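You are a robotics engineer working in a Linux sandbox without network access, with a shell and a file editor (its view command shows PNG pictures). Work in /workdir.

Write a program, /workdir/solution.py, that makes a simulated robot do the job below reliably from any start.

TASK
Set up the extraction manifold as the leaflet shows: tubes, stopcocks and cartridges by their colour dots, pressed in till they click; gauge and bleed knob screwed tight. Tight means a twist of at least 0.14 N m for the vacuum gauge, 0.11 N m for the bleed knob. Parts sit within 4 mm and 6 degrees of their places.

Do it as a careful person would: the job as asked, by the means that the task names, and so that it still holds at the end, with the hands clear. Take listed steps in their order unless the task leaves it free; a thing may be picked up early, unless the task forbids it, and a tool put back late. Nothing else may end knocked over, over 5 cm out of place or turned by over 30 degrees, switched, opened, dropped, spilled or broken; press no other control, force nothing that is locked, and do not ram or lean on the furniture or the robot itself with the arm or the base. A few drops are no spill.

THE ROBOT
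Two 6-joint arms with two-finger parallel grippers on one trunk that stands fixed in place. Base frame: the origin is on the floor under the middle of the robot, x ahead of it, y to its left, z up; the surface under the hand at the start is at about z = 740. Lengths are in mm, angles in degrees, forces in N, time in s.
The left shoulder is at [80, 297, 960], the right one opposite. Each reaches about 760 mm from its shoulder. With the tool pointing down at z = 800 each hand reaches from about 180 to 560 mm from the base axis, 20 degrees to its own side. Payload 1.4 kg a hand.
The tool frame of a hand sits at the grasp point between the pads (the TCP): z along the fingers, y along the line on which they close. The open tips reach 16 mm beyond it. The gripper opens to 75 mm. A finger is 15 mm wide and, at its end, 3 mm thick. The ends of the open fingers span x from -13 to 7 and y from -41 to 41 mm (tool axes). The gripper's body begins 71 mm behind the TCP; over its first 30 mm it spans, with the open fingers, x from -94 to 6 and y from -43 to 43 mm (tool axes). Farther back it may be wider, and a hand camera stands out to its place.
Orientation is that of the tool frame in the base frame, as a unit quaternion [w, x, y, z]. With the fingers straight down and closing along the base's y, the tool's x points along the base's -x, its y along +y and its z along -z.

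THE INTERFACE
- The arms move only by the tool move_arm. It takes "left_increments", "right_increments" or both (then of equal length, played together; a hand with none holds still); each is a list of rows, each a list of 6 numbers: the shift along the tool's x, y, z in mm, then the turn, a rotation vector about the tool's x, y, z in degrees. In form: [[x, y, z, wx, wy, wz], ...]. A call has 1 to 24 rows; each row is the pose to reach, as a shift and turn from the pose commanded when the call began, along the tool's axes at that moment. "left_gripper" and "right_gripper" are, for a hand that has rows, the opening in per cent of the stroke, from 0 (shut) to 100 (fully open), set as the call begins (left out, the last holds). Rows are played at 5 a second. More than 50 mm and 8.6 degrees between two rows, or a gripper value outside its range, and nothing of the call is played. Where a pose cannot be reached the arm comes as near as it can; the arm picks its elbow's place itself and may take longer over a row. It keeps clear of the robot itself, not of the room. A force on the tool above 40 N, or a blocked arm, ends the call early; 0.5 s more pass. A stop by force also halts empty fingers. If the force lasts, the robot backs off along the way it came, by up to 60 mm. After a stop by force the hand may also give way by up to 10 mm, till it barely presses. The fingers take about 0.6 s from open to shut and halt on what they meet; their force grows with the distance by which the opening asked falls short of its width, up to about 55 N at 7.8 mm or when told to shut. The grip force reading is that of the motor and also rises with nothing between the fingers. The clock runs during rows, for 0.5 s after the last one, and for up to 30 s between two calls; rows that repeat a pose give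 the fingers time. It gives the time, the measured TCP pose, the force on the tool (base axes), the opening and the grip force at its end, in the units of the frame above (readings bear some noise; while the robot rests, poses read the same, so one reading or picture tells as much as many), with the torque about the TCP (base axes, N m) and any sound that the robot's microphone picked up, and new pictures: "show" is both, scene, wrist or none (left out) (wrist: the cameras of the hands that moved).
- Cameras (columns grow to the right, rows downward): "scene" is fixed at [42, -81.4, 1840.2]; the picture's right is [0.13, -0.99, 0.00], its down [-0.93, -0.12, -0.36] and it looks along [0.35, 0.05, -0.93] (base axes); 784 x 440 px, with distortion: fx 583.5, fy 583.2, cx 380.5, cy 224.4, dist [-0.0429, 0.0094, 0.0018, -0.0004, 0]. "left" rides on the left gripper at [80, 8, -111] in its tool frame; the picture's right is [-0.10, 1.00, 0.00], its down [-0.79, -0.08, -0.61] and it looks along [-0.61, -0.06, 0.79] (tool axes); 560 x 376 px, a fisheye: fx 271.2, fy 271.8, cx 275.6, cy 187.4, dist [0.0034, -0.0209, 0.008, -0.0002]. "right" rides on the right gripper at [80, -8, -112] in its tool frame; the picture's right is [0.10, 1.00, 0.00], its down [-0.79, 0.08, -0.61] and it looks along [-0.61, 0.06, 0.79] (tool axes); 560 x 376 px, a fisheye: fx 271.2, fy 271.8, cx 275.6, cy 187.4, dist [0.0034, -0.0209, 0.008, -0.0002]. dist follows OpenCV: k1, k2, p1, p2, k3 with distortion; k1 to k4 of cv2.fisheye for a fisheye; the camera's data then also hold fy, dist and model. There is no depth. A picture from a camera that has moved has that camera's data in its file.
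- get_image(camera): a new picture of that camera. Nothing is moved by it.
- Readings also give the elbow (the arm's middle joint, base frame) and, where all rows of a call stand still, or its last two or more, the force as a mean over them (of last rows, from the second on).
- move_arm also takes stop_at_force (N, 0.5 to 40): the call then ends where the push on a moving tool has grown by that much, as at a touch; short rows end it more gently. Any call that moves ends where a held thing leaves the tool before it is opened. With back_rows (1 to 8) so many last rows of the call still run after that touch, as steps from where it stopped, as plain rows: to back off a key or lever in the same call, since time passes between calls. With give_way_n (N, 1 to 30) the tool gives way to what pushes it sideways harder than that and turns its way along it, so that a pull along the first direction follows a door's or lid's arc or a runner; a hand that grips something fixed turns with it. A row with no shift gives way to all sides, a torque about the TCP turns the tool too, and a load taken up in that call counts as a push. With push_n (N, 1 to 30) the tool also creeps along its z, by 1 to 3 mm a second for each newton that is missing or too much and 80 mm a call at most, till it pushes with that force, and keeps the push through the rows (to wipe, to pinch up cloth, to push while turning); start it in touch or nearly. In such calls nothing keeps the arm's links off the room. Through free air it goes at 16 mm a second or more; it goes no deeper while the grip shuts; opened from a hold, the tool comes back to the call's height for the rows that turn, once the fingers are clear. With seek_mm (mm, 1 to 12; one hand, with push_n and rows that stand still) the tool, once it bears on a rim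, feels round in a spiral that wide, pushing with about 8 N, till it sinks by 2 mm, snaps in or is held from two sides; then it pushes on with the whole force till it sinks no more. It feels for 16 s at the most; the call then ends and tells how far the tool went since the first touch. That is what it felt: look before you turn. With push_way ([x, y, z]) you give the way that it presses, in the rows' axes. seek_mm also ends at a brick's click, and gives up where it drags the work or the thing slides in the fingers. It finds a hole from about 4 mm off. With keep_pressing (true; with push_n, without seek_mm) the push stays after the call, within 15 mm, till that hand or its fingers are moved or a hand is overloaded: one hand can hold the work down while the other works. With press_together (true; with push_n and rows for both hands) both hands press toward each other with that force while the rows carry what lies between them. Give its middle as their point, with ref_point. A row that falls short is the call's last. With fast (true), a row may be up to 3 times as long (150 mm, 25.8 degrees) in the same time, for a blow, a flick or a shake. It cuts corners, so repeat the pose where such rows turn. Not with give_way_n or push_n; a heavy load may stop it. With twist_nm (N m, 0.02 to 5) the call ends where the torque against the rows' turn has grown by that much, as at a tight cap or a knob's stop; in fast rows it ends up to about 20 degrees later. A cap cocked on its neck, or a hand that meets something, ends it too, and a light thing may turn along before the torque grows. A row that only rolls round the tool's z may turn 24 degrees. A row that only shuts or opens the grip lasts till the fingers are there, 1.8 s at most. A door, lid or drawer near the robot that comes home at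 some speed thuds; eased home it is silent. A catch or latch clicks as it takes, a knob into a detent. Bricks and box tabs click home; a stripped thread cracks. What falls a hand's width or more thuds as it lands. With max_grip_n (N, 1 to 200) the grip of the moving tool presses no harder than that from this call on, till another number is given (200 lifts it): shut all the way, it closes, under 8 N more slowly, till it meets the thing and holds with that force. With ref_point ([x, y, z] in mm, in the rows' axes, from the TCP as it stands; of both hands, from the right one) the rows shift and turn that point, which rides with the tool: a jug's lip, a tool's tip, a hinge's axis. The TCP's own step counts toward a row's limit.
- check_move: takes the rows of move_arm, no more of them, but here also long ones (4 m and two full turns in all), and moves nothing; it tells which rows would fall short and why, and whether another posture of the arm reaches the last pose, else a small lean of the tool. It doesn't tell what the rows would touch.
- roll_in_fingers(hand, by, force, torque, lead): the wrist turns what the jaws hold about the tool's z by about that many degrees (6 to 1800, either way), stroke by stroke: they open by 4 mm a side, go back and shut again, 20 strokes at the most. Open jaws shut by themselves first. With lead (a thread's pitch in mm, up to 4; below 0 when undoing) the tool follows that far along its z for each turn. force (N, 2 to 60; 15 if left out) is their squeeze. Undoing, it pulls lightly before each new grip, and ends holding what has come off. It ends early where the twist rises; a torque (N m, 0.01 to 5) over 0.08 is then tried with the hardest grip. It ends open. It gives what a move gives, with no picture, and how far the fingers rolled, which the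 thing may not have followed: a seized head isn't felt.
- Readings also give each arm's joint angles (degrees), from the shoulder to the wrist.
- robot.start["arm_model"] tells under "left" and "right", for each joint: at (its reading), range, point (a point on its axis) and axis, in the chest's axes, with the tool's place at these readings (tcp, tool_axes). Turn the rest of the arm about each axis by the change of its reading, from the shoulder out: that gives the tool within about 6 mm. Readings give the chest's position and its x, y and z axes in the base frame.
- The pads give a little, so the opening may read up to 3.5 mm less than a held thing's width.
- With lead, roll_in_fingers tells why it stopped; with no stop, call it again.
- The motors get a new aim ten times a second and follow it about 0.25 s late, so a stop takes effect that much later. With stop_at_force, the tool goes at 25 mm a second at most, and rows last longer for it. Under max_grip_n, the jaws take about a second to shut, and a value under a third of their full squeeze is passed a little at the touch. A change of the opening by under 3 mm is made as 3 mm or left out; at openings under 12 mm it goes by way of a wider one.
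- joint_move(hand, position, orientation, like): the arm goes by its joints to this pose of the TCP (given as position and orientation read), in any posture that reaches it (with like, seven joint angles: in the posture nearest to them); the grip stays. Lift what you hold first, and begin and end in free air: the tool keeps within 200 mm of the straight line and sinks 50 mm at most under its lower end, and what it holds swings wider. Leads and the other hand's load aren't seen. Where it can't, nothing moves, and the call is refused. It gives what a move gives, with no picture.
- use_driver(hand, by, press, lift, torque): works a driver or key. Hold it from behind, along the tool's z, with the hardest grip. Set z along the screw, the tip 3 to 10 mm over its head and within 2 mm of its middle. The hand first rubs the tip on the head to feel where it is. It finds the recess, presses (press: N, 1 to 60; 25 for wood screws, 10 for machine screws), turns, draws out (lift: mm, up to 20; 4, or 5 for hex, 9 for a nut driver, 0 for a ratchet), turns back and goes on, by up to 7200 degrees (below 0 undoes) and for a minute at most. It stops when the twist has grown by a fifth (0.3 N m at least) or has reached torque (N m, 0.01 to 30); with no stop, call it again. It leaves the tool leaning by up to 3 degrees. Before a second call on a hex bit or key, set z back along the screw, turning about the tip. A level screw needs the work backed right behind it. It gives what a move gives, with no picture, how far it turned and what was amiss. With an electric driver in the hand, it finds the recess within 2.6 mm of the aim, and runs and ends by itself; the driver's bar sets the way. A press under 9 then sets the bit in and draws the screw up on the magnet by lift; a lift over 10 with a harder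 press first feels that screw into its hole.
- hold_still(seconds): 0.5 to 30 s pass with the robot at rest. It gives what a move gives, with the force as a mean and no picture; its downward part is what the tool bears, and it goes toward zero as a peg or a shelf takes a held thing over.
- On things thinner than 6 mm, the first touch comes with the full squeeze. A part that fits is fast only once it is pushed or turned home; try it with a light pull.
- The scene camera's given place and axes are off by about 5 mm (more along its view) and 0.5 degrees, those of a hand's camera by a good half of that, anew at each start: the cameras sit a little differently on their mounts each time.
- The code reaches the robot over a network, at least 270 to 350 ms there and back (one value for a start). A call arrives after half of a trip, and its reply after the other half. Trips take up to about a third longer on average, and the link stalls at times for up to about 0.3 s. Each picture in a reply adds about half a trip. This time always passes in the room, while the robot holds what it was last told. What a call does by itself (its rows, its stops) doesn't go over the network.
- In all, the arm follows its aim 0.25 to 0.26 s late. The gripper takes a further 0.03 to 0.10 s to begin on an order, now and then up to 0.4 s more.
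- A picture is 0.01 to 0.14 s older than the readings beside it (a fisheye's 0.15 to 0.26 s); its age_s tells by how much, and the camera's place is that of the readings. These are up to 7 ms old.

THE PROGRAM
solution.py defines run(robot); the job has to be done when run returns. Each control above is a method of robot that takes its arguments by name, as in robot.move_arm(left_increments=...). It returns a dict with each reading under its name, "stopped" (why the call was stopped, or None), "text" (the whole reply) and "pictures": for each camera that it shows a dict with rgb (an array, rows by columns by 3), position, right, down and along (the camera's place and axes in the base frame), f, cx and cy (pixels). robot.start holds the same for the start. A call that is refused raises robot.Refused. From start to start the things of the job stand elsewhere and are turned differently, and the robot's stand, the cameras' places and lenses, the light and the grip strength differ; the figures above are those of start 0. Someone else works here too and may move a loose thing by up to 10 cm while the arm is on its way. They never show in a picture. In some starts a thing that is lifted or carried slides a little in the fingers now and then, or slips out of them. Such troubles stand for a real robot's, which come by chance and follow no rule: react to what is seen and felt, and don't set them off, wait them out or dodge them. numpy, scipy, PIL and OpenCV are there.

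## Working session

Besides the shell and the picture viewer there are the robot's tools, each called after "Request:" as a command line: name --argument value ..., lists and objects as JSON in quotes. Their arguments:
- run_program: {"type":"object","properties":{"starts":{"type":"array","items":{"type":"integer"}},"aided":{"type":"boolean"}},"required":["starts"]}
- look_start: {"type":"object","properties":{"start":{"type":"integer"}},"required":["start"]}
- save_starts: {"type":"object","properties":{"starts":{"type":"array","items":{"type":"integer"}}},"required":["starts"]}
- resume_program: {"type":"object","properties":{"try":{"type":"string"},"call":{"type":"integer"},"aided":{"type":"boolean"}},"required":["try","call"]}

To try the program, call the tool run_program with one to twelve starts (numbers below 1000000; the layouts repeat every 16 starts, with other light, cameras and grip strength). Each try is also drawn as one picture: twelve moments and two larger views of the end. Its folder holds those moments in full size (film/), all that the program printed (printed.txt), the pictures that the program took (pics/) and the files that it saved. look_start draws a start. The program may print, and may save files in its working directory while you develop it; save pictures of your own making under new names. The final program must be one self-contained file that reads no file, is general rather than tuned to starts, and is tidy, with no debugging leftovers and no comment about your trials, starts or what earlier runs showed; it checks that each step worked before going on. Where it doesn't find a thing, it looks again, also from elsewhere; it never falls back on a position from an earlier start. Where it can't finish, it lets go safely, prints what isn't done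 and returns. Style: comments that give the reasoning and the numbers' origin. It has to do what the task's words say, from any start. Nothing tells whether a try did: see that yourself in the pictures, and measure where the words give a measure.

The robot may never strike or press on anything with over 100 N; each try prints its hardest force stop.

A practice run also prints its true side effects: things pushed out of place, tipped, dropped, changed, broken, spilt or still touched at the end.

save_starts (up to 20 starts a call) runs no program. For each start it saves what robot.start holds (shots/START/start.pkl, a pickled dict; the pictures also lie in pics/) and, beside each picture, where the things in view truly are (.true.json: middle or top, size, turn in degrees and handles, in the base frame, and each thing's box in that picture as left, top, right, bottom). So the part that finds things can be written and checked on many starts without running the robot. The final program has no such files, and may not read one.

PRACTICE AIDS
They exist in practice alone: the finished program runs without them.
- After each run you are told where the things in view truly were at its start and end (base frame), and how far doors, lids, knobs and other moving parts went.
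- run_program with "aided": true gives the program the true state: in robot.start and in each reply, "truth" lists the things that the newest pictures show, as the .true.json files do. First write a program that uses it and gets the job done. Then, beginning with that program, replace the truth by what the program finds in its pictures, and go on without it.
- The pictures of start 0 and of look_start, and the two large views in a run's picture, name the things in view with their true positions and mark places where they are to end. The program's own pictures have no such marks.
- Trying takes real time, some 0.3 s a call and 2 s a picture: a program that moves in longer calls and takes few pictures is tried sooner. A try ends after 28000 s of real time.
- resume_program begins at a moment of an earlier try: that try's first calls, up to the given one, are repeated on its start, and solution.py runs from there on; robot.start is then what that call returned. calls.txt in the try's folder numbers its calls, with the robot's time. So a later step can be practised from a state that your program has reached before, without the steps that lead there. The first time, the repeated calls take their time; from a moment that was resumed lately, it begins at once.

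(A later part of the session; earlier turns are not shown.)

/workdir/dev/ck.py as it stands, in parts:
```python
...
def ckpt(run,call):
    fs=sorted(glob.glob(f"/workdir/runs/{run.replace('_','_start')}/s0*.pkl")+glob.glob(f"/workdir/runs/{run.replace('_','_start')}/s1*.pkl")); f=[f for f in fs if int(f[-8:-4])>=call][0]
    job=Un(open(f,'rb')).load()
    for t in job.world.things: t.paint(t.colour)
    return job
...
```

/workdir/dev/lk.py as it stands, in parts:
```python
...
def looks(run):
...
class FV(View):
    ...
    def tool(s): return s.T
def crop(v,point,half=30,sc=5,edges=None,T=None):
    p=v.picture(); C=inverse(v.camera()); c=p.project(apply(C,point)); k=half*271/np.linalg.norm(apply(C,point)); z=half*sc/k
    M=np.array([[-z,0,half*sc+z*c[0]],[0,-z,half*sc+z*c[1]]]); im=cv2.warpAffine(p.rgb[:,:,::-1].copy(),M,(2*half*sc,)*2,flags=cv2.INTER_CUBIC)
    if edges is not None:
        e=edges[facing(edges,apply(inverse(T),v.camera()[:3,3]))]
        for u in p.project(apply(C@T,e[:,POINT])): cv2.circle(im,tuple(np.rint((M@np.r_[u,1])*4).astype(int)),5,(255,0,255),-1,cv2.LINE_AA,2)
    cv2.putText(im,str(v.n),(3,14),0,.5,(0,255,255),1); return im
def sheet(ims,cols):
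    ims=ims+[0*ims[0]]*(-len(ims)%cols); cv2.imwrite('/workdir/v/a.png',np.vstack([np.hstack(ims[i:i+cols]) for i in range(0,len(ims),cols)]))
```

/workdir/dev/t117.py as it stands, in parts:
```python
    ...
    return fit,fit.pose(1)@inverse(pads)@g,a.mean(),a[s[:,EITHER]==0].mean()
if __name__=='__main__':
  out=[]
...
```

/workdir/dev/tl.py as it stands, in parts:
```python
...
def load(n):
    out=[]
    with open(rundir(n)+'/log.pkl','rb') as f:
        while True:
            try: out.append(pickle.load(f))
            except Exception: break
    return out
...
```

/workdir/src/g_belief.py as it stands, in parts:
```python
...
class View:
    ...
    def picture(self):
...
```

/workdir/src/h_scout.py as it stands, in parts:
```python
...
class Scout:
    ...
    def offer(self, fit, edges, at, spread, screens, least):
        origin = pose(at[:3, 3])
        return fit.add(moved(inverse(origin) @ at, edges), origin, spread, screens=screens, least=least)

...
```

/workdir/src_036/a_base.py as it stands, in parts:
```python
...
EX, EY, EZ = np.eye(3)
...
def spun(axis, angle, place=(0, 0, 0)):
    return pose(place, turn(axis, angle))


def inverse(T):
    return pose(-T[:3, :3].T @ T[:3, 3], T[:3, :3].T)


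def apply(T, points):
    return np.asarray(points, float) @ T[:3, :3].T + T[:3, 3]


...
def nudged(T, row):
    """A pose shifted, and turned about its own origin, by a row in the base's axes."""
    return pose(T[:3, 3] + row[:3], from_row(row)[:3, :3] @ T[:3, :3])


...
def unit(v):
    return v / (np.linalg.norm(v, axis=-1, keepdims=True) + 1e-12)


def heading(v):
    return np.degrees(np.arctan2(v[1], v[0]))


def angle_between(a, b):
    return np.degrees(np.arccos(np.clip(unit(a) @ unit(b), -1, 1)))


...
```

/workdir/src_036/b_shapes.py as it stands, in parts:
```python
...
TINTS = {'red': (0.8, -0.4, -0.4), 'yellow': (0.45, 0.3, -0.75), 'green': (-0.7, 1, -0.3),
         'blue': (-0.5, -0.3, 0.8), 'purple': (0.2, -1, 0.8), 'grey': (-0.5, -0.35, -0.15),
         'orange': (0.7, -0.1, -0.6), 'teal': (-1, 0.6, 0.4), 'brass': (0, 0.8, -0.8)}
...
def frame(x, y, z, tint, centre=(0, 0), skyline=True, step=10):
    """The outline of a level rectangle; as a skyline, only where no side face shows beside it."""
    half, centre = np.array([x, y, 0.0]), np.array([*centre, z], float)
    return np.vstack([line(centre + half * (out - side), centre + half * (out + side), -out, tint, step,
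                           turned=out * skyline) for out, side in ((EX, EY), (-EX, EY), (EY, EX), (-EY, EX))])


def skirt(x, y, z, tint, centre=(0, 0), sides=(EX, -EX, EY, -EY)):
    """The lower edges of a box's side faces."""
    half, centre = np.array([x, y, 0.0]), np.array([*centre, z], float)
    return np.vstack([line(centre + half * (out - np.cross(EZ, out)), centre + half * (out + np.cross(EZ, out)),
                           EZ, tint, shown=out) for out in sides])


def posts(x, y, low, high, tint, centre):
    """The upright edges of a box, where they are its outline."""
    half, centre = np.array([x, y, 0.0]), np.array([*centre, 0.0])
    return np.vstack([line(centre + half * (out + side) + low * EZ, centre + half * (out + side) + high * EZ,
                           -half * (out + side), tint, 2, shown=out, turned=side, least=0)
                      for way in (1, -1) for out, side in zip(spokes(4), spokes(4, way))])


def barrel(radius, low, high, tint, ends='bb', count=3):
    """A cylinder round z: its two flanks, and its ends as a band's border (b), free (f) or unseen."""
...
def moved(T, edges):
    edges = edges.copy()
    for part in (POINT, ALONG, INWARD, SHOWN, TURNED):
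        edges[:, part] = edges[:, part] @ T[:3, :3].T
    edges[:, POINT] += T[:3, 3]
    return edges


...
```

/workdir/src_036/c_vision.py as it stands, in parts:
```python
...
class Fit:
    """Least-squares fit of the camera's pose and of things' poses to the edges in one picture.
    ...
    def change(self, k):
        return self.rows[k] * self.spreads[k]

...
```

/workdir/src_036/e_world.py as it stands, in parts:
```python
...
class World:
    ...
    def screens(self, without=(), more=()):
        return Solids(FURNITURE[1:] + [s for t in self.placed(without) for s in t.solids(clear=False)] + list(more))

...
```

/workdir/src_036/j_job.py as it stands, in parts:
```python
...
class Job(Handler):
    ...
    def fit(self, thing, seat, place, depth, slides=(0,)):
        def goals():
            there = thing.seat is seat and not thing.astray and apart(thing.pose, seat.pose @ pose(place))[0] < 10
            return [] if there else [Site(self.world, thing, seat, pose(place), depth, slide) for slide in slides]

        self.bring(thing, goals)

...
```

```bash
cd /workdir; cat src/b_shapes.py; cat src/g_belief.py
```

```text
# ---------------------------------------------------------------- edges and solids

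# An edge sample: its point, its direction, the way to its inner side, the change of colour on
# stepping inside, a face that must look at the camera, one that must not, how squarely the first
# must, and whether the change may as well be the other way (shiny metal, unknown background).
POINT, ALONG, INWARD, TINT, SHOWN, TURNED = (slice(k, k + 3) for k in range(0, 18, 3))
LEAST, EITHER = 18, 19
NONE = np.zeros(3)
LIGHT = np.ones(3) / 3
# Apart from LIGHT the tints sum to nothing, so they don't care how bright the background is.
TINTS = {'red': (0.8, -0.4, -0.4), 'yellow': (0.45, 0.3, -0.75), 'green': (-0.7, 1, -0.3),
         'blue': (-0.5, -0.3, 0.8), 'purple': (0.2, -1, 0.8), 'grey': (-0.5, -0.35, -0.15),
         'orange': (0.7, -0.1, -0.6), 'teal': (-1, 0.6, 0.4), 'brass': (0, 0.8, -0.8)}


def samples(points, along, inward, tint, shown=EZ, turned=NONE, least=0.15):
    columns = [np.broadcast_to(np.array(v, float), np.shape(points))
               for v in (points, along, inward, tint, shown, turned)]
    return np.column_stack(columns + [np.full(len(points), least), np.zeros(len(points))])


def line(start, end, inward, tint, step=10, **faces):
    start, end = np.array(start, float), np.array(end, float)
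    count = max(2, round(np.linalg.norm(end - start) / step))
    points = start + (end - start) * ((np.arange(count) + 0.5) / count)[:, None]
    return samples(points, unit(end - start), inward, tint, **faces)


def spokes(count, phase=0.0):
    angles = (np.arange(count) + phase) * 2 * np.pi / count
    return np.column_stack([np.cos(angles), np.sin(angles), 0 * angles])


def ring(centre, radius, tint, count=12, shown=EZ):
    """The outline of a flat dot or hole."""
    out = spokes(count)
    return samples(centre + radius * out, np.cross(EZ, out), -out, tint, shown)


def frame(x, y, z, tint, centre=(0, 0), skyline=True, step=10):
    """The outline of a level rectangle; as a skyline, only where no side face shows beside it."""
    half, centre = np.array([x, y, 0.0]), np.array([*centre, z], float)
    return np.vstack([line(centre + half * (out - side), centre + half * (out + side), -out, tint, step,
                           turned=out * skyline) for out, side in ((EX, EY), (-EX, EY), (EY, EX), (-EY, EX))])


def skirt(x, y, z, tint, centre=(0, 0), sides=(EX, -EX, EY, -EY)):
    """The lower edges of a box's side faces."""
    half, centre = np.array([x, y, 0.0]), np.array([*centre, z], float)
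    return np.vstack([line(centre + half * (out - np.cross(EZ, out)), centre + half * (out + np.cross(EZ, out)),
                           EZ, tint, shown=out) for out in sides])


def posts(x, y, low, high, tint, centre):
    """The upright edges of a box, where they are its outline."""
    half, centre = np.array([x, y, 0.0]), np.array([*centre, 0.0])
    return np.vstack([line(centre + half * (out + side) + low * EZ, centre + half * (out + side) + high * EZ,
                           -half * (out + side), tint, 2, shown=out, turned=side, least=0)
                      for way in (1, -1) for out, side in zip(spokes(4), spokes(4, way))])


def barrel(radius, low, high, tint, ends='bb', count=3):
    """A cylinder round z: its two flanks, and its ends as a band's border (b), free (f) or unseen."""
    out, edges = spokes(20), []
    for z, way in itertools.product(low + (high - low) * (np.arange(count) + 0.5) / count, (0.5, -0.5)):
        edges.append(samples(radius * out + z * EZ, EZ, -out, tint, spokes(20, way), spokes(20, -way), 0))
    out = spokes(14 if radius < 9 else 26)
    for z, way, end in ((low, -EZ, ends[0]), (high, EZ, ends[1])):
        rim = radius * out + z * EZ, np.cross(EZ, out)
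        if end in 'bf':
            edges.append(samples(*rim, -way, tint, out, way * (end == 'f'), 0.2))
        if end == 'f':
            edges.append(samples(*rim, -out, tint, way, out, 0))
    return np.vstack(edges)


def near_rim(radius, z, face):
    """Where a cylinder's end meets its flank. Two opposite poses share their outline, but not this."""
    out = spokes(26)
    return either(samples(radius * out + z * EZ, np.cross(EZ, out), -out, LIGHT, face, -out, 0.25))


def coat(radius, low, high, bore=0.0):
    """Samples spread over a cylinder's flank and ends; the lower end has a hole."""
    flank = [samples(radius * spokes(12) + z * EZ, EZ, EZ, NONE, spokes(12), least=0.5) for z in np.linspace(low, high, 4)[1:3]]
    ends = [ring((0, 0, z), r, NONE, 6, face) for z, face, inner in ((low, -EZ, bore), (high, EZ, 0))
            for r in np.linspace(inner, radius, 4)[1:3]]
    return np.vstack(flank + ends)


def either(edges):
    edges[:, EITHER] = 1
    return edges


def moved(T, edges):
    edges = edges.copy()
    for part in (POINT, ALONG, INWARD, SHOWN, TURNED):
        edges[:, part] = edges[:, part] @ T[:3, :3].T
    edges[:, POINT] += T[:3, 3]
    return edges


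def block(x, y, z, rounded=0.0):
    """A solid from its three ranges: its pose, half sizes and the radius of its upright edges."""
    ranges = np.array([x, y, z], float)
    return pose(ranges.mean(1)), np.ptp(ranges, axis=1) / 2, rounded


def rod(radius, low, high, x=0.0, y=0.0):
    return block((x - radius, x + radius), (y - radius, y + radius), (low, high), radius)


class Solids:
    """A set of placed solids that tells how far points are from it."""

    def __init__(self, solids):
        self.poses = np.array([s[0] for s in solids]).reshape(-1, 4, 4)
        self.halves = np.array([s[1] for s in solids]).reshape(-1, 3)
        self.rounds = np.array([s[2] for s in solids])
        extent = np.einsum('mij,mj->mi', np.abs(self.poses[:, :3, :3]), self.halves)
        self.low, self.high = self.poses[:, :3, 3] - extent, self.poses[:, :3, 3] + extent

    def distance(self, points, within):
        """Distance of each point, below 0 inside; exact only up to `within`."""
        result = np.full(len(points), float(within))
        near = ((self.low < points.max(0) + within) & (self.high > points.min(0) - within)).all(1)
        for m in np.flatnonzero(near):
            close = np.flatnonzero(((points > self.low[m] - within) & (points < self.high[m] + within)).all(1))
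            if len(close):
                over = np.abs((points[close] - self.poses[m, :3, 3]) @ self.poses[m, :3, :3]) - self.halves[m]
                a, b = over[:, 0] + self.rounds[m], over[:, 1] + self.rounds[m]
                a, b = outside(a, b) - self.rounds[m], over[:, 2]
                result[close] = np.minimum(result[close], outside(a, b))
        return result

    def top(self, points):
        """How high the solids, which have to stand upright, reach over or under each point."""
        heights = np.full(points.shape[:-1], BENCH)
        for T, half, high in zip(self.poses, self.halves, self.high):
            inside = (np.abs((points[..., :2] - T[:2, 3]) @ T[:2, :2]) < half[:2]).all(-1)
            heights[inside] = np.maximum(heights[inside], high[2])
        return heights


def outside(a, b):
    return np.hypot(np.maximum(a, 0), np.maximum(b, 0)) + np.minimum(np.maximum(a, b), 0)




# ---------------------------------------------------------------- where the hands truly are

class Belief:
    """A Kalman filter over the errors of the arms' readings and of the things' places.

    An arm's error is a row in its tool frame, and the sum of many small causes. The mean and the
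    spread of each are those that pictures of fixed things showed.
    """
    CAUSES = np.array(
        # A part that holds only near the posture of the last picture.
        [(0, 0.6)] * 3 + [(0, 0.08)] * 3
        # Offsets of the joints.
        + [(0, 0.8), (0, 0.4), (0, 0.4), (0, 2.3), (0, 1.6), (0, 2.0)]
        # The hand's weight bends the shoulder and two joints of the wrist, and takes up the play of these two.
        + [(0.14, 0.06), (0.35, 0.2), (0.35, 0.4), (0.13, 0.1), (0.13, 0.1)]
        # The shoulder sits a little off and leans back, and each link sits a little off on the one before.
        + [(0, 4), (0, 4), (-2.2, 4), (0, 0.2), (-0.97, 0.45), (0, 0.1)] + ([(0, 0.7)] * 3 + [(0, 0.11)] * 3) * 7)
    MASS_CENTRE = np.array([-OFFSET, 0, -130])

    def __init__(self, world):
        self.world = world
        self.anchors = dict.fromkeys(HANDS, np.zeros(6))
        sizes = [len(self.CAUSES)] * 2 + [6] * len(world.things)
        ends = np.cumsum(sizes)
        self.slots = {key: np.arange(end - size, end) for key, size, end in zip([*HANDS, *world.things], sizes, ends)}
        self.mean, self.covariance = np.zeros(ends[-1]), np.eye(ends[-1])
        for hand in HANDS:
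            self.mean[self.slots[hand]] = np.divide(*self.CAUSES.T)

    def nearness(self, hand, joints):
        return np.exp(-0.5 * (np.linalg.norm(joints - self.anchors[hand]) / 30) ** 2)

    def terms(self, hand, joints):
        """What each cause, at the size of its spread, does to the tool at these joints."""
        frames, slopes = links(hand, joints), joint_slopes(hand, joints)
        down = -frames[6][2, :3]
        weight = np.r_[np.degrees(down), np.cross(self.MASS_CENTRE, down)] @ slopes / 100
        columns = [np.eye(6) * self.nearness(hand, joints), slopes, (slopes * weight)[:, [1, 3, 4]],
                   (slopes * np.tanh(10 * weight))[:, 3:5]]
        for T in inverse(frames[6]) @ np.array([pose(shoulder(hand))] + frames):
            axes = T[:3, :3]
            columns.append(np.block([[axes, np.radians(np.cross(T[:3, 3], axes.T)).T], [0 * axes, axes]]))
        return np.hstack(columns) * self.CAUSES[:, 1]

    def error(self, hand, joints):
        return from_row(self.terms(hand, joints) @ self.mean[self.slots[hand]])

    def spread(self, key, joints=None):
        """The spread of a thing's row, or of a hand's at these joints."""
        terms = np.eye(6) if joints is None else self.terms(key, joints)
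        return np.sqrt(np.diag(terms @ self.covariance[np.ix_(self.slots[key], self.slots[key])] @ terms.T))

    def loosen(self, key, spread, kept=1.0):
        """Add doubt to a thing's place, or to the local part of a hand's; keep a share of the old."""
        slot = self.slots[key][:6]
        self.mean[slot] *= kept
        self.covariance[slot] *= kept
        self.covariance[:, slot] *= kept
        self.covariance[slot, slot] += np.square(spread)

    def arrive(self, hand, joints):
        """Move the local part to a new posture; friction renews a little of it even in the same."""
        kept = 0.8 * self.nearness(hand, joints)
        self.loosen(hand, np.sqrt(1 - kept ** 2), kept)
        self.anchors[hand] = joints

    def learn(self, hand, joints, fit, seen):
        """Take in what a fit says about the hand and the things seen, each with its number in it."""
        numbers = [0, *seen.values()]
        cells = np.concatenate([6 * k + np.arange(6) for k in numbers])
        spreads = np.concatenate([fit.spreads[k] for k in numbers])
        # Taking the fit's own prior out again leaves what the picture alone has told.
        certainty = np.linalg.inv(fit.covariance[np.ix_(cells, cells)])
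        pull, certainty = certainty @ fit.rows.ravel()[cells], certainty - np.eye(len(cells))
        terms = np.zeros((len(cells), len(self.mean)))
        terms[:6, self.slots[hand]] = self.terms(hand, joints)
        for row, thing in enumerate(seen, 1):
            terms[6 * row + np.arange(6), self.slots[thing]] = 1
        terms /= spreads[:, None]
        cross = self.covariance @ terms.T
        gain = cross @ np.linalg.inv(np.eye(len(cells)) + certainty @ terms @ cross)
        self.mean += gain @ pull
        self.covariance -= gain @ certainty @ cross.T
        self.covariance = (self.covariance + self.covariance.T) / 2
        for thing in self.world.placed():
            if thing.seat is None:
                self.world.put(thing, nudged(thing.pose, self.mean[self.slots[thing]] * (1, 1, 1, 1, 1, not thing.is_round())))
            self.mean[self.slots[thing]] = 0


class View:
    """A hand's picture with the readings that belong to it."""

    def __init__(self, arm, data):
        self.arm, self.data, self.gap = arm, data, arm.gap
        arm.sense(Picture(data).place @ inverse(arm.given_mount))
        self.read, self.joints = arm.trailing(arm.lag) @ arm.read, arm.joints
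        self.load, self.hold = arm.load, arm.hold

    @functools.lru_cache(maxsize=2)
    def picture(self):
        picture, view = Picture(self.data), inverse(self.arm.mount)
        for front, side in itertools.product((False, True), (1, -1)):
            finger = (FINGER + (0, self.gap / 2, 0))[(FINGER[:, 0] > 7) | (not front)] * (1, side, 1)
            for part in (finger[finger[:, 2] > -31], finger[finger[:, 2] < -29]):
                picture.hide(apply(view, part), front)
        picture.hide(apply(view, BODY), True)
        return picture

    def tool(self):
        return self.read @ self.arm.belief.error(self.arm.hand, self.joints)

    def camera(self):
        return self.tool() @ self.arm.mount


class Arm:
    """One arm, moved by true poses: what the belief knows of its error is allowed for."""

    def __init__(self, robot, hand, belief):
        self.robot, self.hand, self.belief = robot, hand, belief
        self.load = self.hold = self.grasp = self.width = self.span = self.doubts = None
        self.refuge, self.heard, self.joints, self.lag = 0.0, '', np.zeros(6), 0.0
        self.note(robot.start)
        self.aim = self.read
        self.mount = self.given_mount = inverse(self.read) @ Picture(robot.start['pictures'][hand]).place

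    def sense(self, read):
        """Take in a reading of the pose. No weight loads the first joint, so the arm trails its motor by its play."""
        joints = posture(self.hand, read)
        self.read, self.joints, self.lag = read, joints, np.clip(self.lag + joints[0] - self.joints[0], -PLAY, PLAY)

    def trailing(self, lag):
        return spun(2, -SIDE[self.hand] * lag, shoulder(self.hand)) @ pose(-shoulder(self.hand))

    def note(self, reply):
        quaternion = np.roll(reply[self.hand + '_orientation'], -1)
        self.sense(pose(reply[self.hand + '_position'], Rotation.from_quat(quaternion).as_matrix()))
        self.gap = reply[self.hand + '_finger_gap']
        self.force = np.array(reply[self.hand + '_wrist_force'])
        self.torque = np.array(reply[self.hand + '_ft_torque'])
        self.stopped, self.text = reply.get('stopped'), reply.get('text', '')
        self.heard += self.text.partition('heard')[2]

    def place(self):
        return self.trailing(self.lag) @ self.read @ self.belief.error(self.hand, self.joints)

    def view(self):
        return View(self, self.robot.get_image(camera=self.hand)['pictures'][self.hand])

    def calibrate(self, views):
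        """Find the camera's place on the hand from the open fingers, the one sharp thing in a mean."""
        picture = Picture({**views[0].data, 'rgb': np.mean([view.data['rgb'] for view in views], 0)})
        fit = Fit(picture, pose(), self.given_mount, [0] * 6)
        if fit.add(finger_outline(), pose(), [2.5, 2.5, 3, 0.3, 0.3, 0.3], held=True):
            self.mount = inverse(fit.view(1))

    def play(self, rows, opening=None, **options):
        """One call of move_arm; False if it was stopped. `aim` keeps count of the commanded pose."""
        if opening is not None:
            options[self.hand + '_gripper'] = float(np.clip(100 * opening / STROKE, 0, 100))
        try:
            self.note(self.robot.move_arm(**{self.hand + '_increments': np.round(rows, 3).tolist()}, **options))
        except self.robot.Refused as refusal:
            raise Trouble(f'a move was refused: {refusal}') from refusal
        short = 'out of reach' in self.text
        if short or self.stopped and 'stop_at_force' not in options:
            self.aim = self.read
        else:
            # A touch leaves the aim on the rows' line, as far as the tool got.
            way, got = rows[-1][:3], to_row(inverse(self.aim) @ self.read)[:3]
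            self.aim = self.aim @ from_row(rows[-1] * (np.clip(way @ got / (way @ way + 1e-6), 0, 1) if self.stopped else 1))
        if self.load and self.gap < self.width - PAD_GIVE:
            raise Trouble(f'the {self.lose().name} slipped out')
        if short:
            raise Trouble(f'the {self.hand} arm falls short')
        return not self.stopped

    def follow(self, poses, trust=1.0, wait=False, **options):
        """Go through true poses; False if stopped.

        Friction leaves the hand about 1 mm behind its aim. Going on the same way the lag stays, so
        the rows count from the reading (trust 1); going to and fro they count from the aim (0).
        """
        self.aim = self.aim @ from_row(trust * to_row(inverse(self.aim) @ self.read))
        for first in range(0, len(poses), 23):
            # A first row that stands still lasts until the fingers are there.
            joints, lag, last = self.joints - self.lag * np.eye(6)[0], self.lag, np.zeros(6)
            rows = [last] * (wait and not first)
            for T in poses[first:first + 23]:
                swing = joints[0]
                for _ in range(2):
                    joints = np.clip(posture(self.hand, T @ inverse(self.belief.error(self.hand, joints))), *RANGES.T)
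                # To swing the arm at all, its motor first has to cross the play.
                lag = np.clip(lag + 4 * (joints[0] - swing), -PLAY, PLAY)
                step = to_row(inverse(self.aim @ from_row(last)) @ self.trailing(-lag) @ links(self.hand, joints)[6])
                last = to_row(from_row(last) @ from_row(within_a_row(step)))
                rows.append(last)
            if not self.play(rows, **options):
                return False
        return True

    def line(self, T, step=8.0, **options):
        start = self.place()
        row = to_row(inverse(start) @ T)
        count = int(max(np.linalg.norm(row[:3]), 3 * np.linalg.norm(row[3:])) / step) + 1
        return self.follow([start @ from_row(row * (k + 1) / count) for k in range(count)], **options)

    def swing(self, end, **options):
        """A straight move of the joints that starts and ends softly."""
        start = posture(self.hand, self.place())
        length, angle = sweep(self.hand, start, end)
        count = int(max(length / 26, angle / 5)) + 3
        shares = (1 - np.cos(np.pi * np.arange(1, count + 1) / count)) / 2
        if not self.follow([links(self.hand, start + (end - start) * share)[6] for share in shares], 0.4, **options):
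            raise Trouble(f'the {self.hand} arm was stopped on its way')

    def grip(self, opening, **options):
        self.play(np.zeros((1, 6)), opening, **options)

    def relax(self):
        """Take off what the hand still presses with."""
        if apart(self.aim, self.read)[0] > 2:
            self.follow([self.place()] * int(apart(self.aim, self.read)[1] / 8 + 1), 0)

    def bear(self, force):
        """One step toward pushing the held thing straight down with a force; False if it was stopped.

        The wrist is far softer than the shoulder, so a plain move down would lever the thing sideways.
        Instead each joint makes up most of what its torque lacks for an upright force at the thing's foot.
        """
        back, joints = self.read[:3, :3].T, posture(self.hand, self.aim)
        wanted = force * back @ EZ
        lack = np.r_[back @ self.force - wanted, 1000 * back @ self.torque - np.cross(self.hold[:3, 3], wanted)]
        joints = np.clip(joints + 0.8 * stretch(self.hand, self.joints, lack), *RANGES.T)
        excess = max(1, *np.divide(apart(self.read, links(self.hand, joints)[6]), OVERREACH))
        joints = self.joints + (joints - self.joints) / excess
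        return self.play([within_a_row(to_row(inverse(self.aim) @ links(self.hand, joints)[6]))] * 2)

    def press(self, most, rim=np.inf):
        """Press the held thing down, harder by steps and one more after it has snapped, and ease off. True if it has.

        It is given up on if three light pushes have not got its foot below the height `rim`.
        """
        start, self.heard = (self.place() @ self.hold)[:3, 3], ''
        for force in range(8, most + 1, 3):
            snapped, stopped = 'snap' in self.heard, not self.bear(force)
            # The links bend, so the readings sink by 0.3 to 0.8 mm a newton; more means that it has slid off.
            foot = (self.place() @ self.hold)[:3, 3]
            slid = np.hypot(*(foot - start)[:2]) > 7 + 0.35 * force or start[2] - foot[2] > 10 + 0.8 * force
            if snapped or stopped or slid or force > 11 and foot[2] + 0.3 * self.force[2] > rim:
                break
        for _ in range(6):
            if self.force[2] > 3:
                self.bear(max(self.force[2] - 14, -2))
        return 'snap' in self.heard

    def take(self, thing, hold, width, span):
        """Note that a thing is in the hand: its pose there, its width between the pads and at its widest."""
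        self.load, self.hold, self.grasp, self.width, self.span, self.doubts = thing, hold, hold, width, span, 0
        thing.holder, thing.seat, thing.vouched = self, None, False

    def lose(self):
        """Note that the held thing is no longer in the hand."""
        thing, self.load = self.load, None
        thing.pose, thing.holder, thing.astray = self.place() @ self.hold, None, True
        return thing

    def withdraw(self):
        """Straight up to the height at which the last travel ended, which is in free air."""
        rise, self.refuge = self.refuge - self.place()[2, 3], 0.0
        if rise > 5:
            self.relax()
            self.line(raised(self.place(), rise))
```

```bash
cd /workdir/dev; cat lk.py; cat ck.py; cat x9.py; cat x11.py; cat mk.sh; ls; cat ../src/e_world.py
```

```text
# recorded looks of a run: picture + tool pose
from ck import *
def looks(run):
    d='/workdir/runs/'+run.replace('_','_start'); L={}
    with open(d+'/looks.pkl','rb') as f:
        while True:
            try: r=pickle.load(f); L[r['n']]=r
            except EOFError: break
    with open(d+'/log.pkl','rb') as f:
        while True:
            try: n,name,kw,o=pickle.load(f)
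            except EOFError: break
            if n in L: L[n]['data']=o['pictures'][L[n]['hand']]
    return L
def data_of(r):
    p=dict(r['data']); p['rgb']=cv2.imdecode(np.frombuffer(p['rgb'],np.uint8),1); return p
class FV(View):
    def __init__(s,j,r):
        s.arm=j.arms[r['hand']]; s.arm.mount=r['mount']; s.data=data_of(r); s.gap=r['gap']; s.T=r['tool']; s.joints=posture(r['hand'],s.T); s.load=None; s.n=r['n']
    def tool(s): return s.T
def crop(v,point,half=30,sc=5,edges=None,T=None):
    p=v.picture(); C=inverse(v.camera()); c=p.project(apply(C,point)); k=half*271/np.linalg.norm(apply(C,point)); z=half*sc/k
    M=np.array([[-z,0,half*sc+z*c[0]],[0,-z,half*sc+z*c[1]]]); im=cv2.warpAffine(p.rgb[:,:,::-1].copy(),M,(2*half*sc,)*2,flags=cv2.INTER_CUBIC)
    if edges is not None:
        e=edges[facing(edges,apply(inverse(T),v.camera()[:3,3]))]
        for u in p.project(apply(C@T,e[:,POINT])): cv2.circle(im,tuple(np.rint((M@np.r_[u,1])*4).astype(int)),5,(255,0,255),-1,cv2.LINE_AA,2)
    cv2.putText(im,str(v.n),(3,14),0,.5,(0,255,255),1); return im
def sheet(ims,cols):
    ims=ims+[0*ims[0]]*(-len(ims)%cols); cv2.imwrite('/workdir/v/a.png',np.vstack([np.hstack(ims[i:i+cols]) for i in range(0,len(ims),cols)]))
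# load a checkpoint's world offline
from dry import *
import glob,pickle
class Un(pickle.Unpickler):
    def persistent_load(s,n): return None if n=='LOG' else globals()[n]
def ckpt(run,call):
    fs=sorted(glob.glob(f"/workdir/runs/{run.replace('_','_start')}/s0*.pkl")+glob.glob(f"/workdir/runs/{run.replace('_','_start')}/s1*.pkl")); f=[f for f in fs if int(f[-8:-4])>=call][0]
    job=Un(open(f,'rb')).load()
    for t in job.world.things: t.paint(t.colour)
    return job
def dry_of(run,call):
    o=ckpt(run,call); j=Dry.__new__(Dry); j.world=o.world; j.belief=Belief(j.world); j.arms={h:FA(h,j.belief) for h in HANDS}; j.reasons={}; return j
MAXT=20; MAXS=9000
# recovery drill: the program itself opens the fingers in mid-carry, once for each of a few parts
MAXT=30; MAXS=4500
DROP={}; RNG=[None]
_sw=Arm.swing
def swing(self,end,**o):
    t=self.load
    if t in DROP:
        start=posture(self.hand,self.place()); d=np.linalg.norm((links(self.hand,end)[6]-self.place())[:3,3])
        if DROP[t]<d:
            share=DROP.pop(t)/d; _sw(self,start+(end-start)*share)
            say('DRILL drop',t.name,(self.place()@self.hold)[:3,3]); self.load=None
            self.follow([links(self.hand,start+(end-start)*min(1,share+k*6/d))[6] for k in (1,2,3)],opening=self.gap+8)
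            self.load=t; self.grip(0)
        else: DROP[t]-=d
    return _sw(self,end,**o)
Arm.swing=swing
_rl=Scout.relocate
def relocate(self,thing,*a):
    try: return _rl(self,thing,*a)
    finally:
        key={'plug':'stopper'}.get(thing.kind,thing.kind)
        say('TRUTH',[{k:v for k,v in t.items() if k not in('box','handles')} for n,t in LOG.truth.items() if key in n and (thing.colour or '') in n and 'stand' not in n],'believed',apply(thing.pose,thing.edges[:,POINT].mean(0)))
Scout.relocate=relocate
def body(job):
    w=job.world; rng=np.random.default_rng(int(abs(w.tank.pose[0,3]))); 
    def drill(t):
        DROP[t]=rng.uniform(.1,1.05)*np.linalg.norm(apply(w.tank.pose,(PORTS[t.colour or 'grey'],0,160))-t.pose[:3,3]); return t
    def once(step,t):
        try: step(t)
        except Trouble as e: job.reasons[t]=e
        if t.kind in RESTS: print(t.name,t.done,job.reasons.get(t,''),'(no drop)'*(t in DROP),end='; ')
    c=COLOURS[rng.integers(3)]; by=lambda k:[t for t in w.parts[k] if t.colour==c][0]
    once(lambda t: job.fit_into_tank(t,TANK_FLOOR),w.rack)
    once(job.fit_tube,drill(by('tube')))
    once(lambda t: job.fit_into_tank(t,LID_HEIGHT),w.lid)
    once(job.fit_on_lid,drill(by('stopcock')))
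    once(job.fit_on_lid,drill(w.plug))
    once(job.fit_on_lid,drill(by('cartridge')))
Job.finish=lambda s:None
#!/bin/bash
cd /workdir; cat src/*.py dev/harness.py dev/$1 > solution.py; python -m py_compile solution.py && rm -rf __pycache__
ba0.py
ba1.pkl
ba1.py
ba2.py
bag.py
bodyrows.pkl
cams4.pkl
ck.py
dr.sh
dry.py
ds.pkl
e1.py
e2.py
e3.py
e4.py
e5.py
e6.py
ed.py
err.pkl
ex1.py
ex2.py
ex3.py
ex4.py
full0.pkl
full1.pkl
full10.pkl
full11.pkl
full12.pkl
full13.pkl
full14.pkl
full15.pkl
full2.pkl
full3.pkl
full4.pkl
full5.pkl
full6.pkl
full7.pkl
full8.pkl
full9.pkl
harness.py
held.pkl
hv.py
inf12.pkl
inf3.pkl
inf33.pkl
inf34.pkl
inf36.pkl
inf38.pkl
inf39.pkl
inf41.pkl
inf42.pkl
inf43.pkl
inf46.pkl
inf5.pkl
kin.py
la1.pkl
la2.pkl
lay.py
lay0.pkl
lay1.pkl
lay10.pkl
lay11.pkl
lay12.pkl
lay13.pkl
lay14.pkl
lay15.pkl
lay2.pkl
lay3.pkl
lay4.pkl
lay5.pkl
lay6.pkl
lay7.pkl
lay8.pkl
lay9.pkl
lg.py
lib.py
lk.py
logrobot.py
m1.py
m2.py
mc.py
mc_cartridge.txt
mc_gauge.txt
mc_knob.txt
mc_lid.txt
mc_rack.txt
md.py
mk.sh
mo.py
ms_cartridge.pkl
ms_tube.pkl
o1.txt
o2.txt
obs0.pkl
obs1.pkl
ov.sh
p1.py
p10.py
p11.py
p2.py
p3.py
p4.py
pl.py
rec12.pkl
rec3.pkl
rec33.pkl
rec34.pkl
rec36.pkl
rec38.pkl
rec39.pkl
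rec41.pkl
rec42.pkl
rec43.pkl
rec46.pkl
rec5.pkl
rp.py
src_old1
st.sh
sub.py
sv.py
t1.py
t10.py
t100.py
t101.py
t102.py
t103.py
t104.py
t105.py
t106.py
t107.py
t108.py
t109.py
t11.py
t110.py
t111.py
t112.py
t113.py
t114.py
t115.py
t116.py
t117.py
t118.py
t119.py
t12.py
t120.py
t121.py
t122.py
t123.py
t124.py
t13.py
t14.py
t15.py
t16.py
t17.py
t18.py
t19.py
t2.py
t20.py
t21.py
t22.py
t23.py
t24.py
t25.py
t26.py
t27.py
t3.py
t30.py
t31.py
t32.py
t33.py
t34.py
t35.py
t4.py
t40.py
t41.py
t42.py
t43.py
t44.py
t45.py
t46.py
t47.py
t5.py
t50.py
t51.py
t52.py
t53.py
t54.py
t55.py
t56.py
t57.py
t58.py
t59.py
t6.py
t60.py
t61.py
t62.py
t63.py
t64.py
t65.py
t66.py
t67.py
t68.py
t69.py
t7.py
t70.py
t71.py
t72.py
t73.py
t74.py
t75.py
t76.py
t77.py
t78.py
t8.py
t80.py
t81.py
t82.py
t9.py
t90.py
t91.py
t92.py
t93.py
th.py
tl.py
top.py
tr.sh
x1.py
x10.py
x11.py
x12.py
x13.py
x14.py
x15.py
x2.py
x3.py
x4.py
x5.py
x6.py
x7.py
x8.py
x9.py
# ---------------------------------------------------------------- the bench

# Where things of this job can lie: within the arms' reach, short of the next bench's kit.
AREA = ((160, 900), (-740, 680))
# The bench top, and the robot's plate, mast and arm columns out to where check_move refuses a pose.
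FURNITURE = [block((0, 1500), (-1500, 1500), (BENCH - 200, BENCH - 1)), block((-150, 174), (-424, 424), (790, 855)),
             block((-150, 40), (-70, 70), (855, 1600))] + [rod(71, 855, 1010, *shoulder(hand)[:2]) for hand in HANDS]


class World:
    """All things, where they are believed to be."""

    def __init__(self):
        for kind in ('tank', 'rack', 'lid', 'leaflet', 'tray', 'stand', 'gauge', 'knob', 'plug'):
            setattr(self, kind, Thing(kind))
        self.parts = {kind: [Thing(kind) for _ in COLOURS] for kind in TRAY_ROWS}
        self.things = [self.tank, self.rack, self.lid, self.leaflet, self.tray, self.stand, self.gauge,
                       self.knob, self.plug] + sum(self.parts.values(), [])
        self.stocked = False
        self.borders, self.mishaps = None, []

    def placed(self, without=()):
        """Things with a known place; one that fell from a hand has none."""
        return [t for t in self.things if t.pose is not None and t.holder is None and t not in without
                and not (t.astray and t.pose[2, 3] > BENCH + 30)]

    def riders(self, thing):
        return [t for t in self.things if t.seat is thing]

    def put(self, thing, T):
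        """Give a thing a new pose; what stands in it goes along."""
        for rider in self.riders(thing) if thing.pose is not None else ():
            rider.pose = T @ inverse(thing.pose) @ rider.pose
        thing.pose = T

    def obstacles(self, without=(), more=()):
        return Solids(FURNITURE + [s for t in self.placed(without) for s in t.solids()] + list(more))

    def fallen(self):
        """The solids of things that fell from a hand, as high as they can have landed."""
        return [s for t in self.things if t.astray for s in t.solids(raised(t.pose, min(0, BENCH + TANK_RIM - t.pose[2, 3])))]

    def ground(self, area, thing):
        """Points on which a thing may rest: the bench, and for one that fell also the large things."""
        points = np.stack(np.meshgrid(*[np.arange(*span, 4.0) for span in area], BENCH), -1).reshape(-1, 3)
        if thing.astray:
            large = [t for t in self.placed([thing, self.leaflet]) if t.kind not in RESTS]
            points[:, 2] = Solids([s for t in large for s in t.solids(clear=False)]).top(points)
        return points

    def sunk(self, thing):
        """How far a thing reaches down into the tank."""
        points = apply(inverse(self.tank.pose), skin(thing.solids())[:, :3])
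        return np.max(TANK_RIM - points[(np.abs(points[:, :2]) < (111, 38)).all(1), 2], initial=0)

    def bad_luck(self, poses):
        """A cost for tool poses like those in which something went wrong, so that a new try differs."""
        return sum(4 * (np.linalg.norm((poses - T)[..., :3, 3], axis=-1) < 50)
                   * (np.linalg.norm((poses - T)[..., :3, :3], axis=(-2, -1)) < 0.5) for T in self.mishaps)

    def mark_borders(self):
        solids = Solids([s for t in self.placed() for s in t.solids()])
        self.borders = solids.low.min(0)[:2], solids.high.max(0)[:2]

    def screens(self, without=(), more=()):
        return Solids(FURNITURE[1:] + [s for t in self.placed(without) for s in t.solids(clear=False)] + list(more))

    def edges(self, thing, without=()):
        """A thing's own edges, with those of the parts in it where these stand in plain view."""
        if thing is self.tray and not self.riders(thing):
            filled = [moved(pose((x, y, z)), Thing(kind).edges) for kind, (y, z, _) in TRAY_ROWS.items()
                      for x in TRAY_X[:5]]
            return np.vstack([thing.edges] + [edges[edges[:, 2] > 45] for edges in filled] * (not self.stocked))
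        if thing.kind in ('stopcock', 'plug'):
            return np.vstack([luer_outline(), thing.edges[thing.edges[:, TINT].max(1) > 0]])
        riders = [r for r in self.riders(thing) if r not in without and thing in (self.tray, self.lid)]
        return np.vstack([thing.edges] + [moved(inverse(thing.pose) @ r.pose, r.edges) for r in riders])
```

```bash
cd /workdir/dev; cat > t125.py <<'E'
# crops of stopcocks in the tray from several azimuths with model edges
from lk import *
import random; random.seed(2)
items=[]
for run in sys.argv[1:]:
    L=looks(run); j=ckpt(run,300); w=j.world; by={t.name:t for t in w.things}
    for n,r in L.items():
        if 'data' not in r or r['load'] or 'tray' not in r['things']: continue
        v=None
        for name,(T,seat,d) in r['things'].items():
            if 'stopcock' in name and seat=='tray':
                cam=r['tool']@r['mount']
                eye=apply(inverse(T),cam[:3,3])-(0,0,30); d=np.linalg.norm(eye); c=apply(inverse(cam)@T,[(0,0,30)])
                if d<200 and unit(c)[0,2]>.88:
                    v=v or FV(j,r)
                    az=(heading(eye)+90+180)%360-180
                    im=crop(v,apply(T,(0,-3,22)),24,5); cv2.putText(im,f'{az:.0f} {angle_between(eye,EZ):.0f} {d:.0f}',(60,14),0,.5,(0,0,255),1)
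                    items.append((az,d,im))
items.sort(key=lambda i:i[0]); print(len(items),np.histogram([i[0] for i in items],range(-180,181,30))[0])
sel=[]
for a in range(-180,180,24):
    c=[i for i in items if a<=i[0]<a+24]
    if c: sel.append(min(c,key=lambda i:i[1])[2])
sheet(sel,5)
E
OMP_NUM_THREADS=1 python t125.py 036_96 036_126 036_136 036_115 036_116 036_120 036_121 036_122 036_131 034_99; ls ../runs | tail -30
```

```text
115 [ 0  0  0  0 16 50 23 18  7  0  0  1]
033_start6
033_start7
033_start89
034_start100
034_start101
034_start103
034_start104
034_start105
034_start106
034_start109
034_start110
034_start111
034_start97
034_start98
034_start99
035_start56
035_start88
035_start99
036_start102
036_start107
036_start108
036_start115
036_start116
036_start120
036_start121
036_start122
036_start126
036_start131
036_start136
036_start96
```

View /workdir/v/a.png

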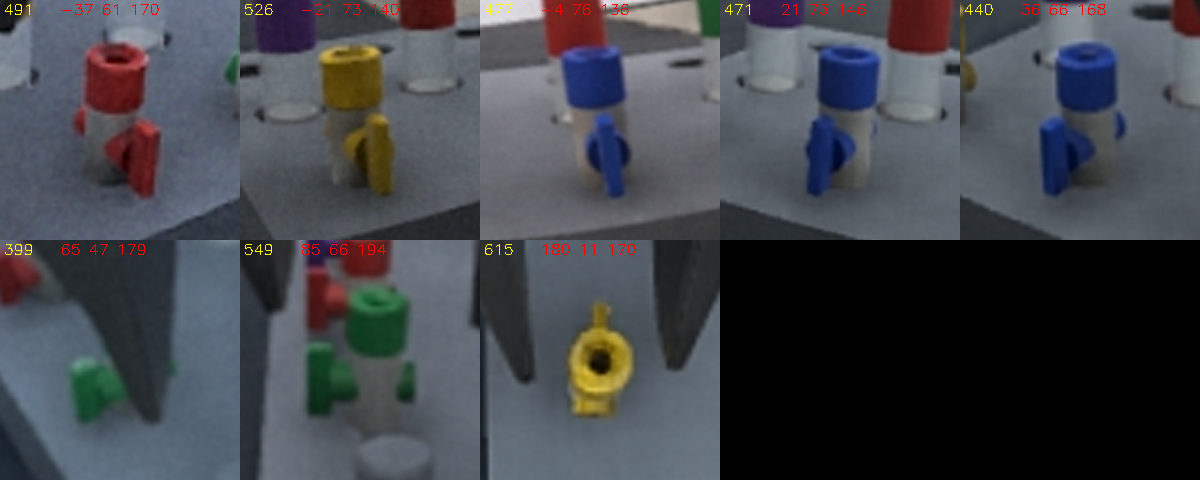

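```bash
cd /workdir; sed -n 95,250p src/c_vision.py
```

```text
        slope = profile[:, 2:] - profile[:, :-2]
        slope = np.where(edges[:, EITHER, None], np.abs(slope), slope)
        before, here, after = slope[:, :-2], slope[:, 1:-1], slope[:, 2:]
        peaks = np.where((here >= before) & (here > after) & (here > 3), here, 0)
        best = np.arange(len(pixels)), (peaks * np.exp(-0.5 * (steps[2:-2] / reach) ** 2)).argmax(1)
        bow = np.minimum(before[best] - 2 * here[best] + after[best], -1e-6)
        offset = steps[2:-2][best[1]] + np.clip((before[best] - after[best]) / bow, -1, 1) / 4
        return pixels + across * offset[:, None], peaks[best] > 0


def saturated(change, edges, knee):
    """A change of colour as a vote, so that one strong stray edge counts no more than a right one."""
    vote = change / (np.abs(change) + knee)
    return np.where(edges[:, EITHER], np.abs(vote) - 0.2, vote)


def facing(edges, eye):
    """Which edges can be seen from a point given in their own frame."""
    sight = unit(eye - edges[:, POINT])
    return (((sight * edges[:, SHOWN]).sum(-1) > edges[:, LEAST])
            & ((sight * edges[:, TURNED]).sum(-1) <= 0))


def screened(points, eye, screens, depth=0.8, first=3.0):
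    """Whether the line of sight to each point runs through a solid, by more than the depth."""
    steps = np.r_[first, np.arange(6, 40, 4), np.arange(40, 130, 7), np.arange(130, 420, 25)]
    steps = np.minimum(steps, np.linalg.norm(eye - points, axis=1)[:, None])
    probes = points[:, None] + unit(eye - points)[:, None] * steps[..., None]
    return screens.distance(probes.reshape(-1, 3), 3).reshape(len(points), -1).min(1) < -depth


class Fit:
    """Least-squares fit of the camera's pose and of things' poses to the edges in one picture.

    The unknowns are rows (shift and turn), each with a prior spread: one for the frame that
    carries the camera, and one for each thing. Things in the camera's own hand move with it.
    """

    def __init__(self, picture, carrier, mount, spread):
        self.picture, self.mount = picture, mount
        self.priors, self.spreads = [carrier], [np.array(spread, float)]
        self.rows = np.zeros((1, 6))
        self.items = []
        self.covariance = np.eye(6)

    def pose(self, k):
        return self.priors[k] @ from_row(self.change(k))

    def camera(self):
        return self.pose(0) @ self.mount

    def change(self, k):
        return self.rows[k] * self.spreads[k]

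    def view(self, k):
        return inverse(self.mount if self.items[k - 1]['held'] else self.camera()) @ self.pose(k)

    def linearise(self, k, points):
        """Pixels of a thing's points, and how they move with each unknown (in its spreads)."""
        view = self.view(k)
        seen = apply(view, points)
        pixels = self.picture.project(seen)
        lens = np.stack([self.picture.project(seen + 0.01 * e) - pixels for e in np.eye(3)], -1) * 100

        def moves(frame, local):
            shift = lens @ frame[:3, :3]
            return np.concatenate([shift, np.radians(np.cross(local[:, None], shift))], -1)

        slopes = np.zeros((len(points), 2, len(self.rows), 6))
        slopes[:, :, k] = moves(view, points) * self.spreads[k]
        if not self.items[k - 1]['held']:
            slopes[:, :, 0] = -moves(inverse(self.mount), apply(self.mount, seen)) * self.spreads[0]
        return pixels, slopes.reshape(len(points), 2, -1)

    def visible(self, k):
        item, view = self.items[k - 1], self.view(k)
        edges = item['edges']
        edges = edges[facing(edges, inverse(view)[:3, 3])]
        between = np.abs(apply(self.pose(k), edges[:, POINT])[:, 1]) < item['gap'] / 2 + 1.5
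        edges = edges[self.picture.shows(apply(view, edges[:, POINT]), between & item['held'])]
        if item['screens'] is not None and len(edges):
            # The screens were placed round the thing's expected pose, so the test is made there.
            at = self.priors[0] @ self.priors[k] if item['held'] else self.priors[k]
            edges = edges[~screened(apply(at, edges[:, POINT]), apply(at, inverse(view)[:3, 3]), item['screens'])]
        return edges

    def solve(self, tolerance):
        for _ in range(3):
            normal, right = np.eye(self.rows.size), -self.rows.ravel()
            for k, item in enumerate(self.items, 1):
                points, found, across = item['matches']
                if len(points):
                    pixels, slopes = self.linearise(k, points)
                    slopes = np.einsum('ni,nij->nj', across, slopes)
                    item['misses'] = ((found - pixels) * across).sum(1)
                    # Neighbouring samples of an edge share their errors, hence a whole pixel each.
                    weights = 1 / (1 + (item['misses'] / tolerance) ** 2) / max(1.0, tolerance) ** 2
                    # Glare makes a whole thing look about 0.4 px larger or smaller; that is solved for too.
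                    swell, total = weights @ slopes, weights.sum() + 1 / 0.4 ** 2
                    normal = normal + slopes.T @ (slopes * weights[:, None]) - np.outer(swell, swell) / total
                    right = right + slopes.T @ (weights * item['misses']) - swell * (weights @ item['misses']) / total
            self.covariance = np.linalg.inv(normal)
            self.rows = self.rows + (self.covariance @ right).reshape(-1, 6)

    def search(self, k):
        """Try the ways in which the thing may lie off in the picture, on a grid about 3 px fine."""
        edges = self.visible(k)
        edges = edges[::len(edges) // 110 + 1]
        pixels, slopes = self.linearise(k, edges[:, POINT])
        across = self.picture.normals(self.view(k), edges)[1]
        root = np.linalg.cholesky(self.covariance)
        _, sizes, ways = np.linalg.svd(slopes.reshape(2 * len(edges), -1) @ root, full_matrices=False)
        sizes = sizes[:5] / np.sqrt(len(edges))
        step = 2.5
        while np.prod(2 * (2.7 * sizes // step) + 1) > 25000:
            step *= 1.1
        grid = np.stack(np.meshgrid(*[np.arange(-(2.7 * s // step), 2.7 * s // step + 1) * step / (s + 1e-9)
                                      for s in sizes]), -1).reshape(-1, len(sizes))
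        grid = grid[(grid ** 2).sum(1) < 11]
        changes = grid @ ways[:len(sizes)] @ root.T
        tried = pixels + (changes @ slopes.reshape(2 * len(edges), -1).T).reshape(len(grid), -1, 2)
        scores = self.picture.agreement(tried, across, edges).mean(1) - 0.006 * (grid ** 2).sum(1)
        self.rows = self.rows + changes[scores.argmax()].reshape(-1, 6)

    def add(self, edges, prior, spread, held=False, screens=None, least=0.5, gap=0.0):
        """Match one more thing. Gives its number, or None if too few of its edges are found."""
        before = self.rows, self.covariance
        item = dict(edges=edges, held=held, gap=gap, screens=screens, share=0.0, count=0, shown=0)
        self.items.append(item)
        self.priors.append(prior)
        self.spreads.append(np.array(spread, float) + 1e-3)
        self.rows = np.vstack([self.rows, np.zeros(6)])
        self.covariance = np.eye(self.rows.size)
        self.covariance[:-6, :-6] = before[1]
        k = len(self.items)
        if len(self.visible(k)) >= 10:
            self.search(k)
            for reach in (5, 3.5, 2.5, 2):
                shown = self.visible(k)
                if len(shown) < 10:
                    item['share'] = 0.0
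                    break
                pixels, across = self.picture.normals(self.view(k), shown)
                found, there = self.picture.find_edges(pixels, across, shown, reach)
                item['matches'], item['misses'] = (shown[there, POINT], found[there], across[there]), np.zeros(0)
                self.solve(reach / 4)
                item['count'] = int((np.abs(item['misses']) < 1).sum())
                item['share'], item['shown'] = item['count'] / len(shown), len(shown)
        self.last = item
        if item['share'] >= least and item['count'] >= 8:
            return k
        for kept in (self.items, self.priors, self.spreads):
            kept.pop()
        self.rows, self.covariance = before
        return None
```

```bash
cd /workdir/dev; cat > t126.py <<'E'
# dataset of stopcock views (tray or lid; true angle 0)
from lk import *
import random; random.seed(2)
items=[]
runs=[d.split('/')[-1].replace('_start','_') for d in sorted(glob.glob('../runs/036_*')+glob.glob('../runs/034_*'))]
for run in runs:
    if run in('036_96',): continue
    L=looks(run)
    for n,r in L.items():
        if 'data' not in r or r['load'] or 'tray' not in r['things']: continue
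        for name,(T,seat,d) in r['things'].items():
            if 'stopcock' in name and seat=='tray':
                cam=r['tool']@r['mount']
                eye=apply(inverse(T),cam[:3,3])-(0,0,30); d=np.linalg.norm(eye); c=apply(inverse(cam)@T,[(0,0,30)])
                if d<290 and unit(c)[0,2]>.8:
                    items.append(((heading(eye)+90+180)%360-180,angle_between(eye,EZ),d,run,name,r))
print(len(items)); print(np.histogram2d([abs(i[0]) for i in items],[i[1] for i in items],[range(0,181,30),range(0,91,15)])[0].astype(int))
sel=[]
for a in range(0,180,30):
    for b in range(0,90,15):
        c=[i for i in items if a<=abs(i[0])<a+30 and b<=i[1]<b+15]; random.shuffle(c); sel+=c[:12]
pickle.dump(sel,open('sc.pkl','wb')); print(len(sel))
E
OMP_NUM_THREADS=1 python t126.py
```

```text
524
[[  0   7  39 111  72  11]
 [  0   0  12  58  76  30]
 [  0   0   2  21  47   1]
 [  0   0   3  19   4   0]
 [  0   0   6   4   0   0]
 [  0   0   1   0   0   0]]
159
```

```bash
cd /workdir/dev; cat > t127.py <<'E'
# residual of each part of a richer stopcock model
from lk import *
j=ckpt('036_126',300); w=j.world; by={t.name:t for t in w.things}
D=pickle.load(open('sc.pkl','rb'))
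def parts(c,P):
    t=TINTS[c]; ax=spun(0,90,(0,0,P['zc']))
    return dict(posts=posts(P['x'],P['h'],P['lo'],P['hi'],t,(0,-P['y'])),top=frame(P['x'],P['h'],P['hi'],t,(0,-P['y'])),bot=skirt(P['x'],P['h'],P['lo'],t,(0,-P['y'])),
      hub=moved(ax,barrel(P['r'],5.5,10,t,'--',2)),stub=moved(ax,barrel(P['r2'],-P['e'],-5.5,t,'f-',1)))
P=dict(x=1.5,h=2,y=12,lo=10,hi=26,zc=18,r=4,r2=4,e=8)
def setup(it):
    r=it[5]
    for t in w.things: t.pose=None; t.holder=None; t.astray=False
    for name,(T,seat,d) in r['things'].items():
        if name in by: by[name].pose=T; by[name].seat=by.get(seat)
    return FV(j,r),by[it[4]]
if __name__=='__main__':
    ims=[]
    for it in sorted([i for i in D if i[2]<230],key=lambda i:abs(i[0]))[::-1][:45:3]:
        v,t=setup(it); fit=Fit(v.picture(),v.tool(),v.arm.mount,[.1]*3+[.01]*3)
        j.offer(fit,t.edges,t.pose,(1.5,1.5,1.5,1,1,.1),w.screens(),.3)
        T=nudged(t.pose,fit.change(1)) if fit.items else t.pose
        ims.append(crop(v,apply(T,(0,-3,22)),20,7,np.vstack(list(parts(t.colour,P).values())),T))
    sheet(ims,5)
E
OMP_NUM_THREADS=1 python t127.py
```

```text
(no output)
```

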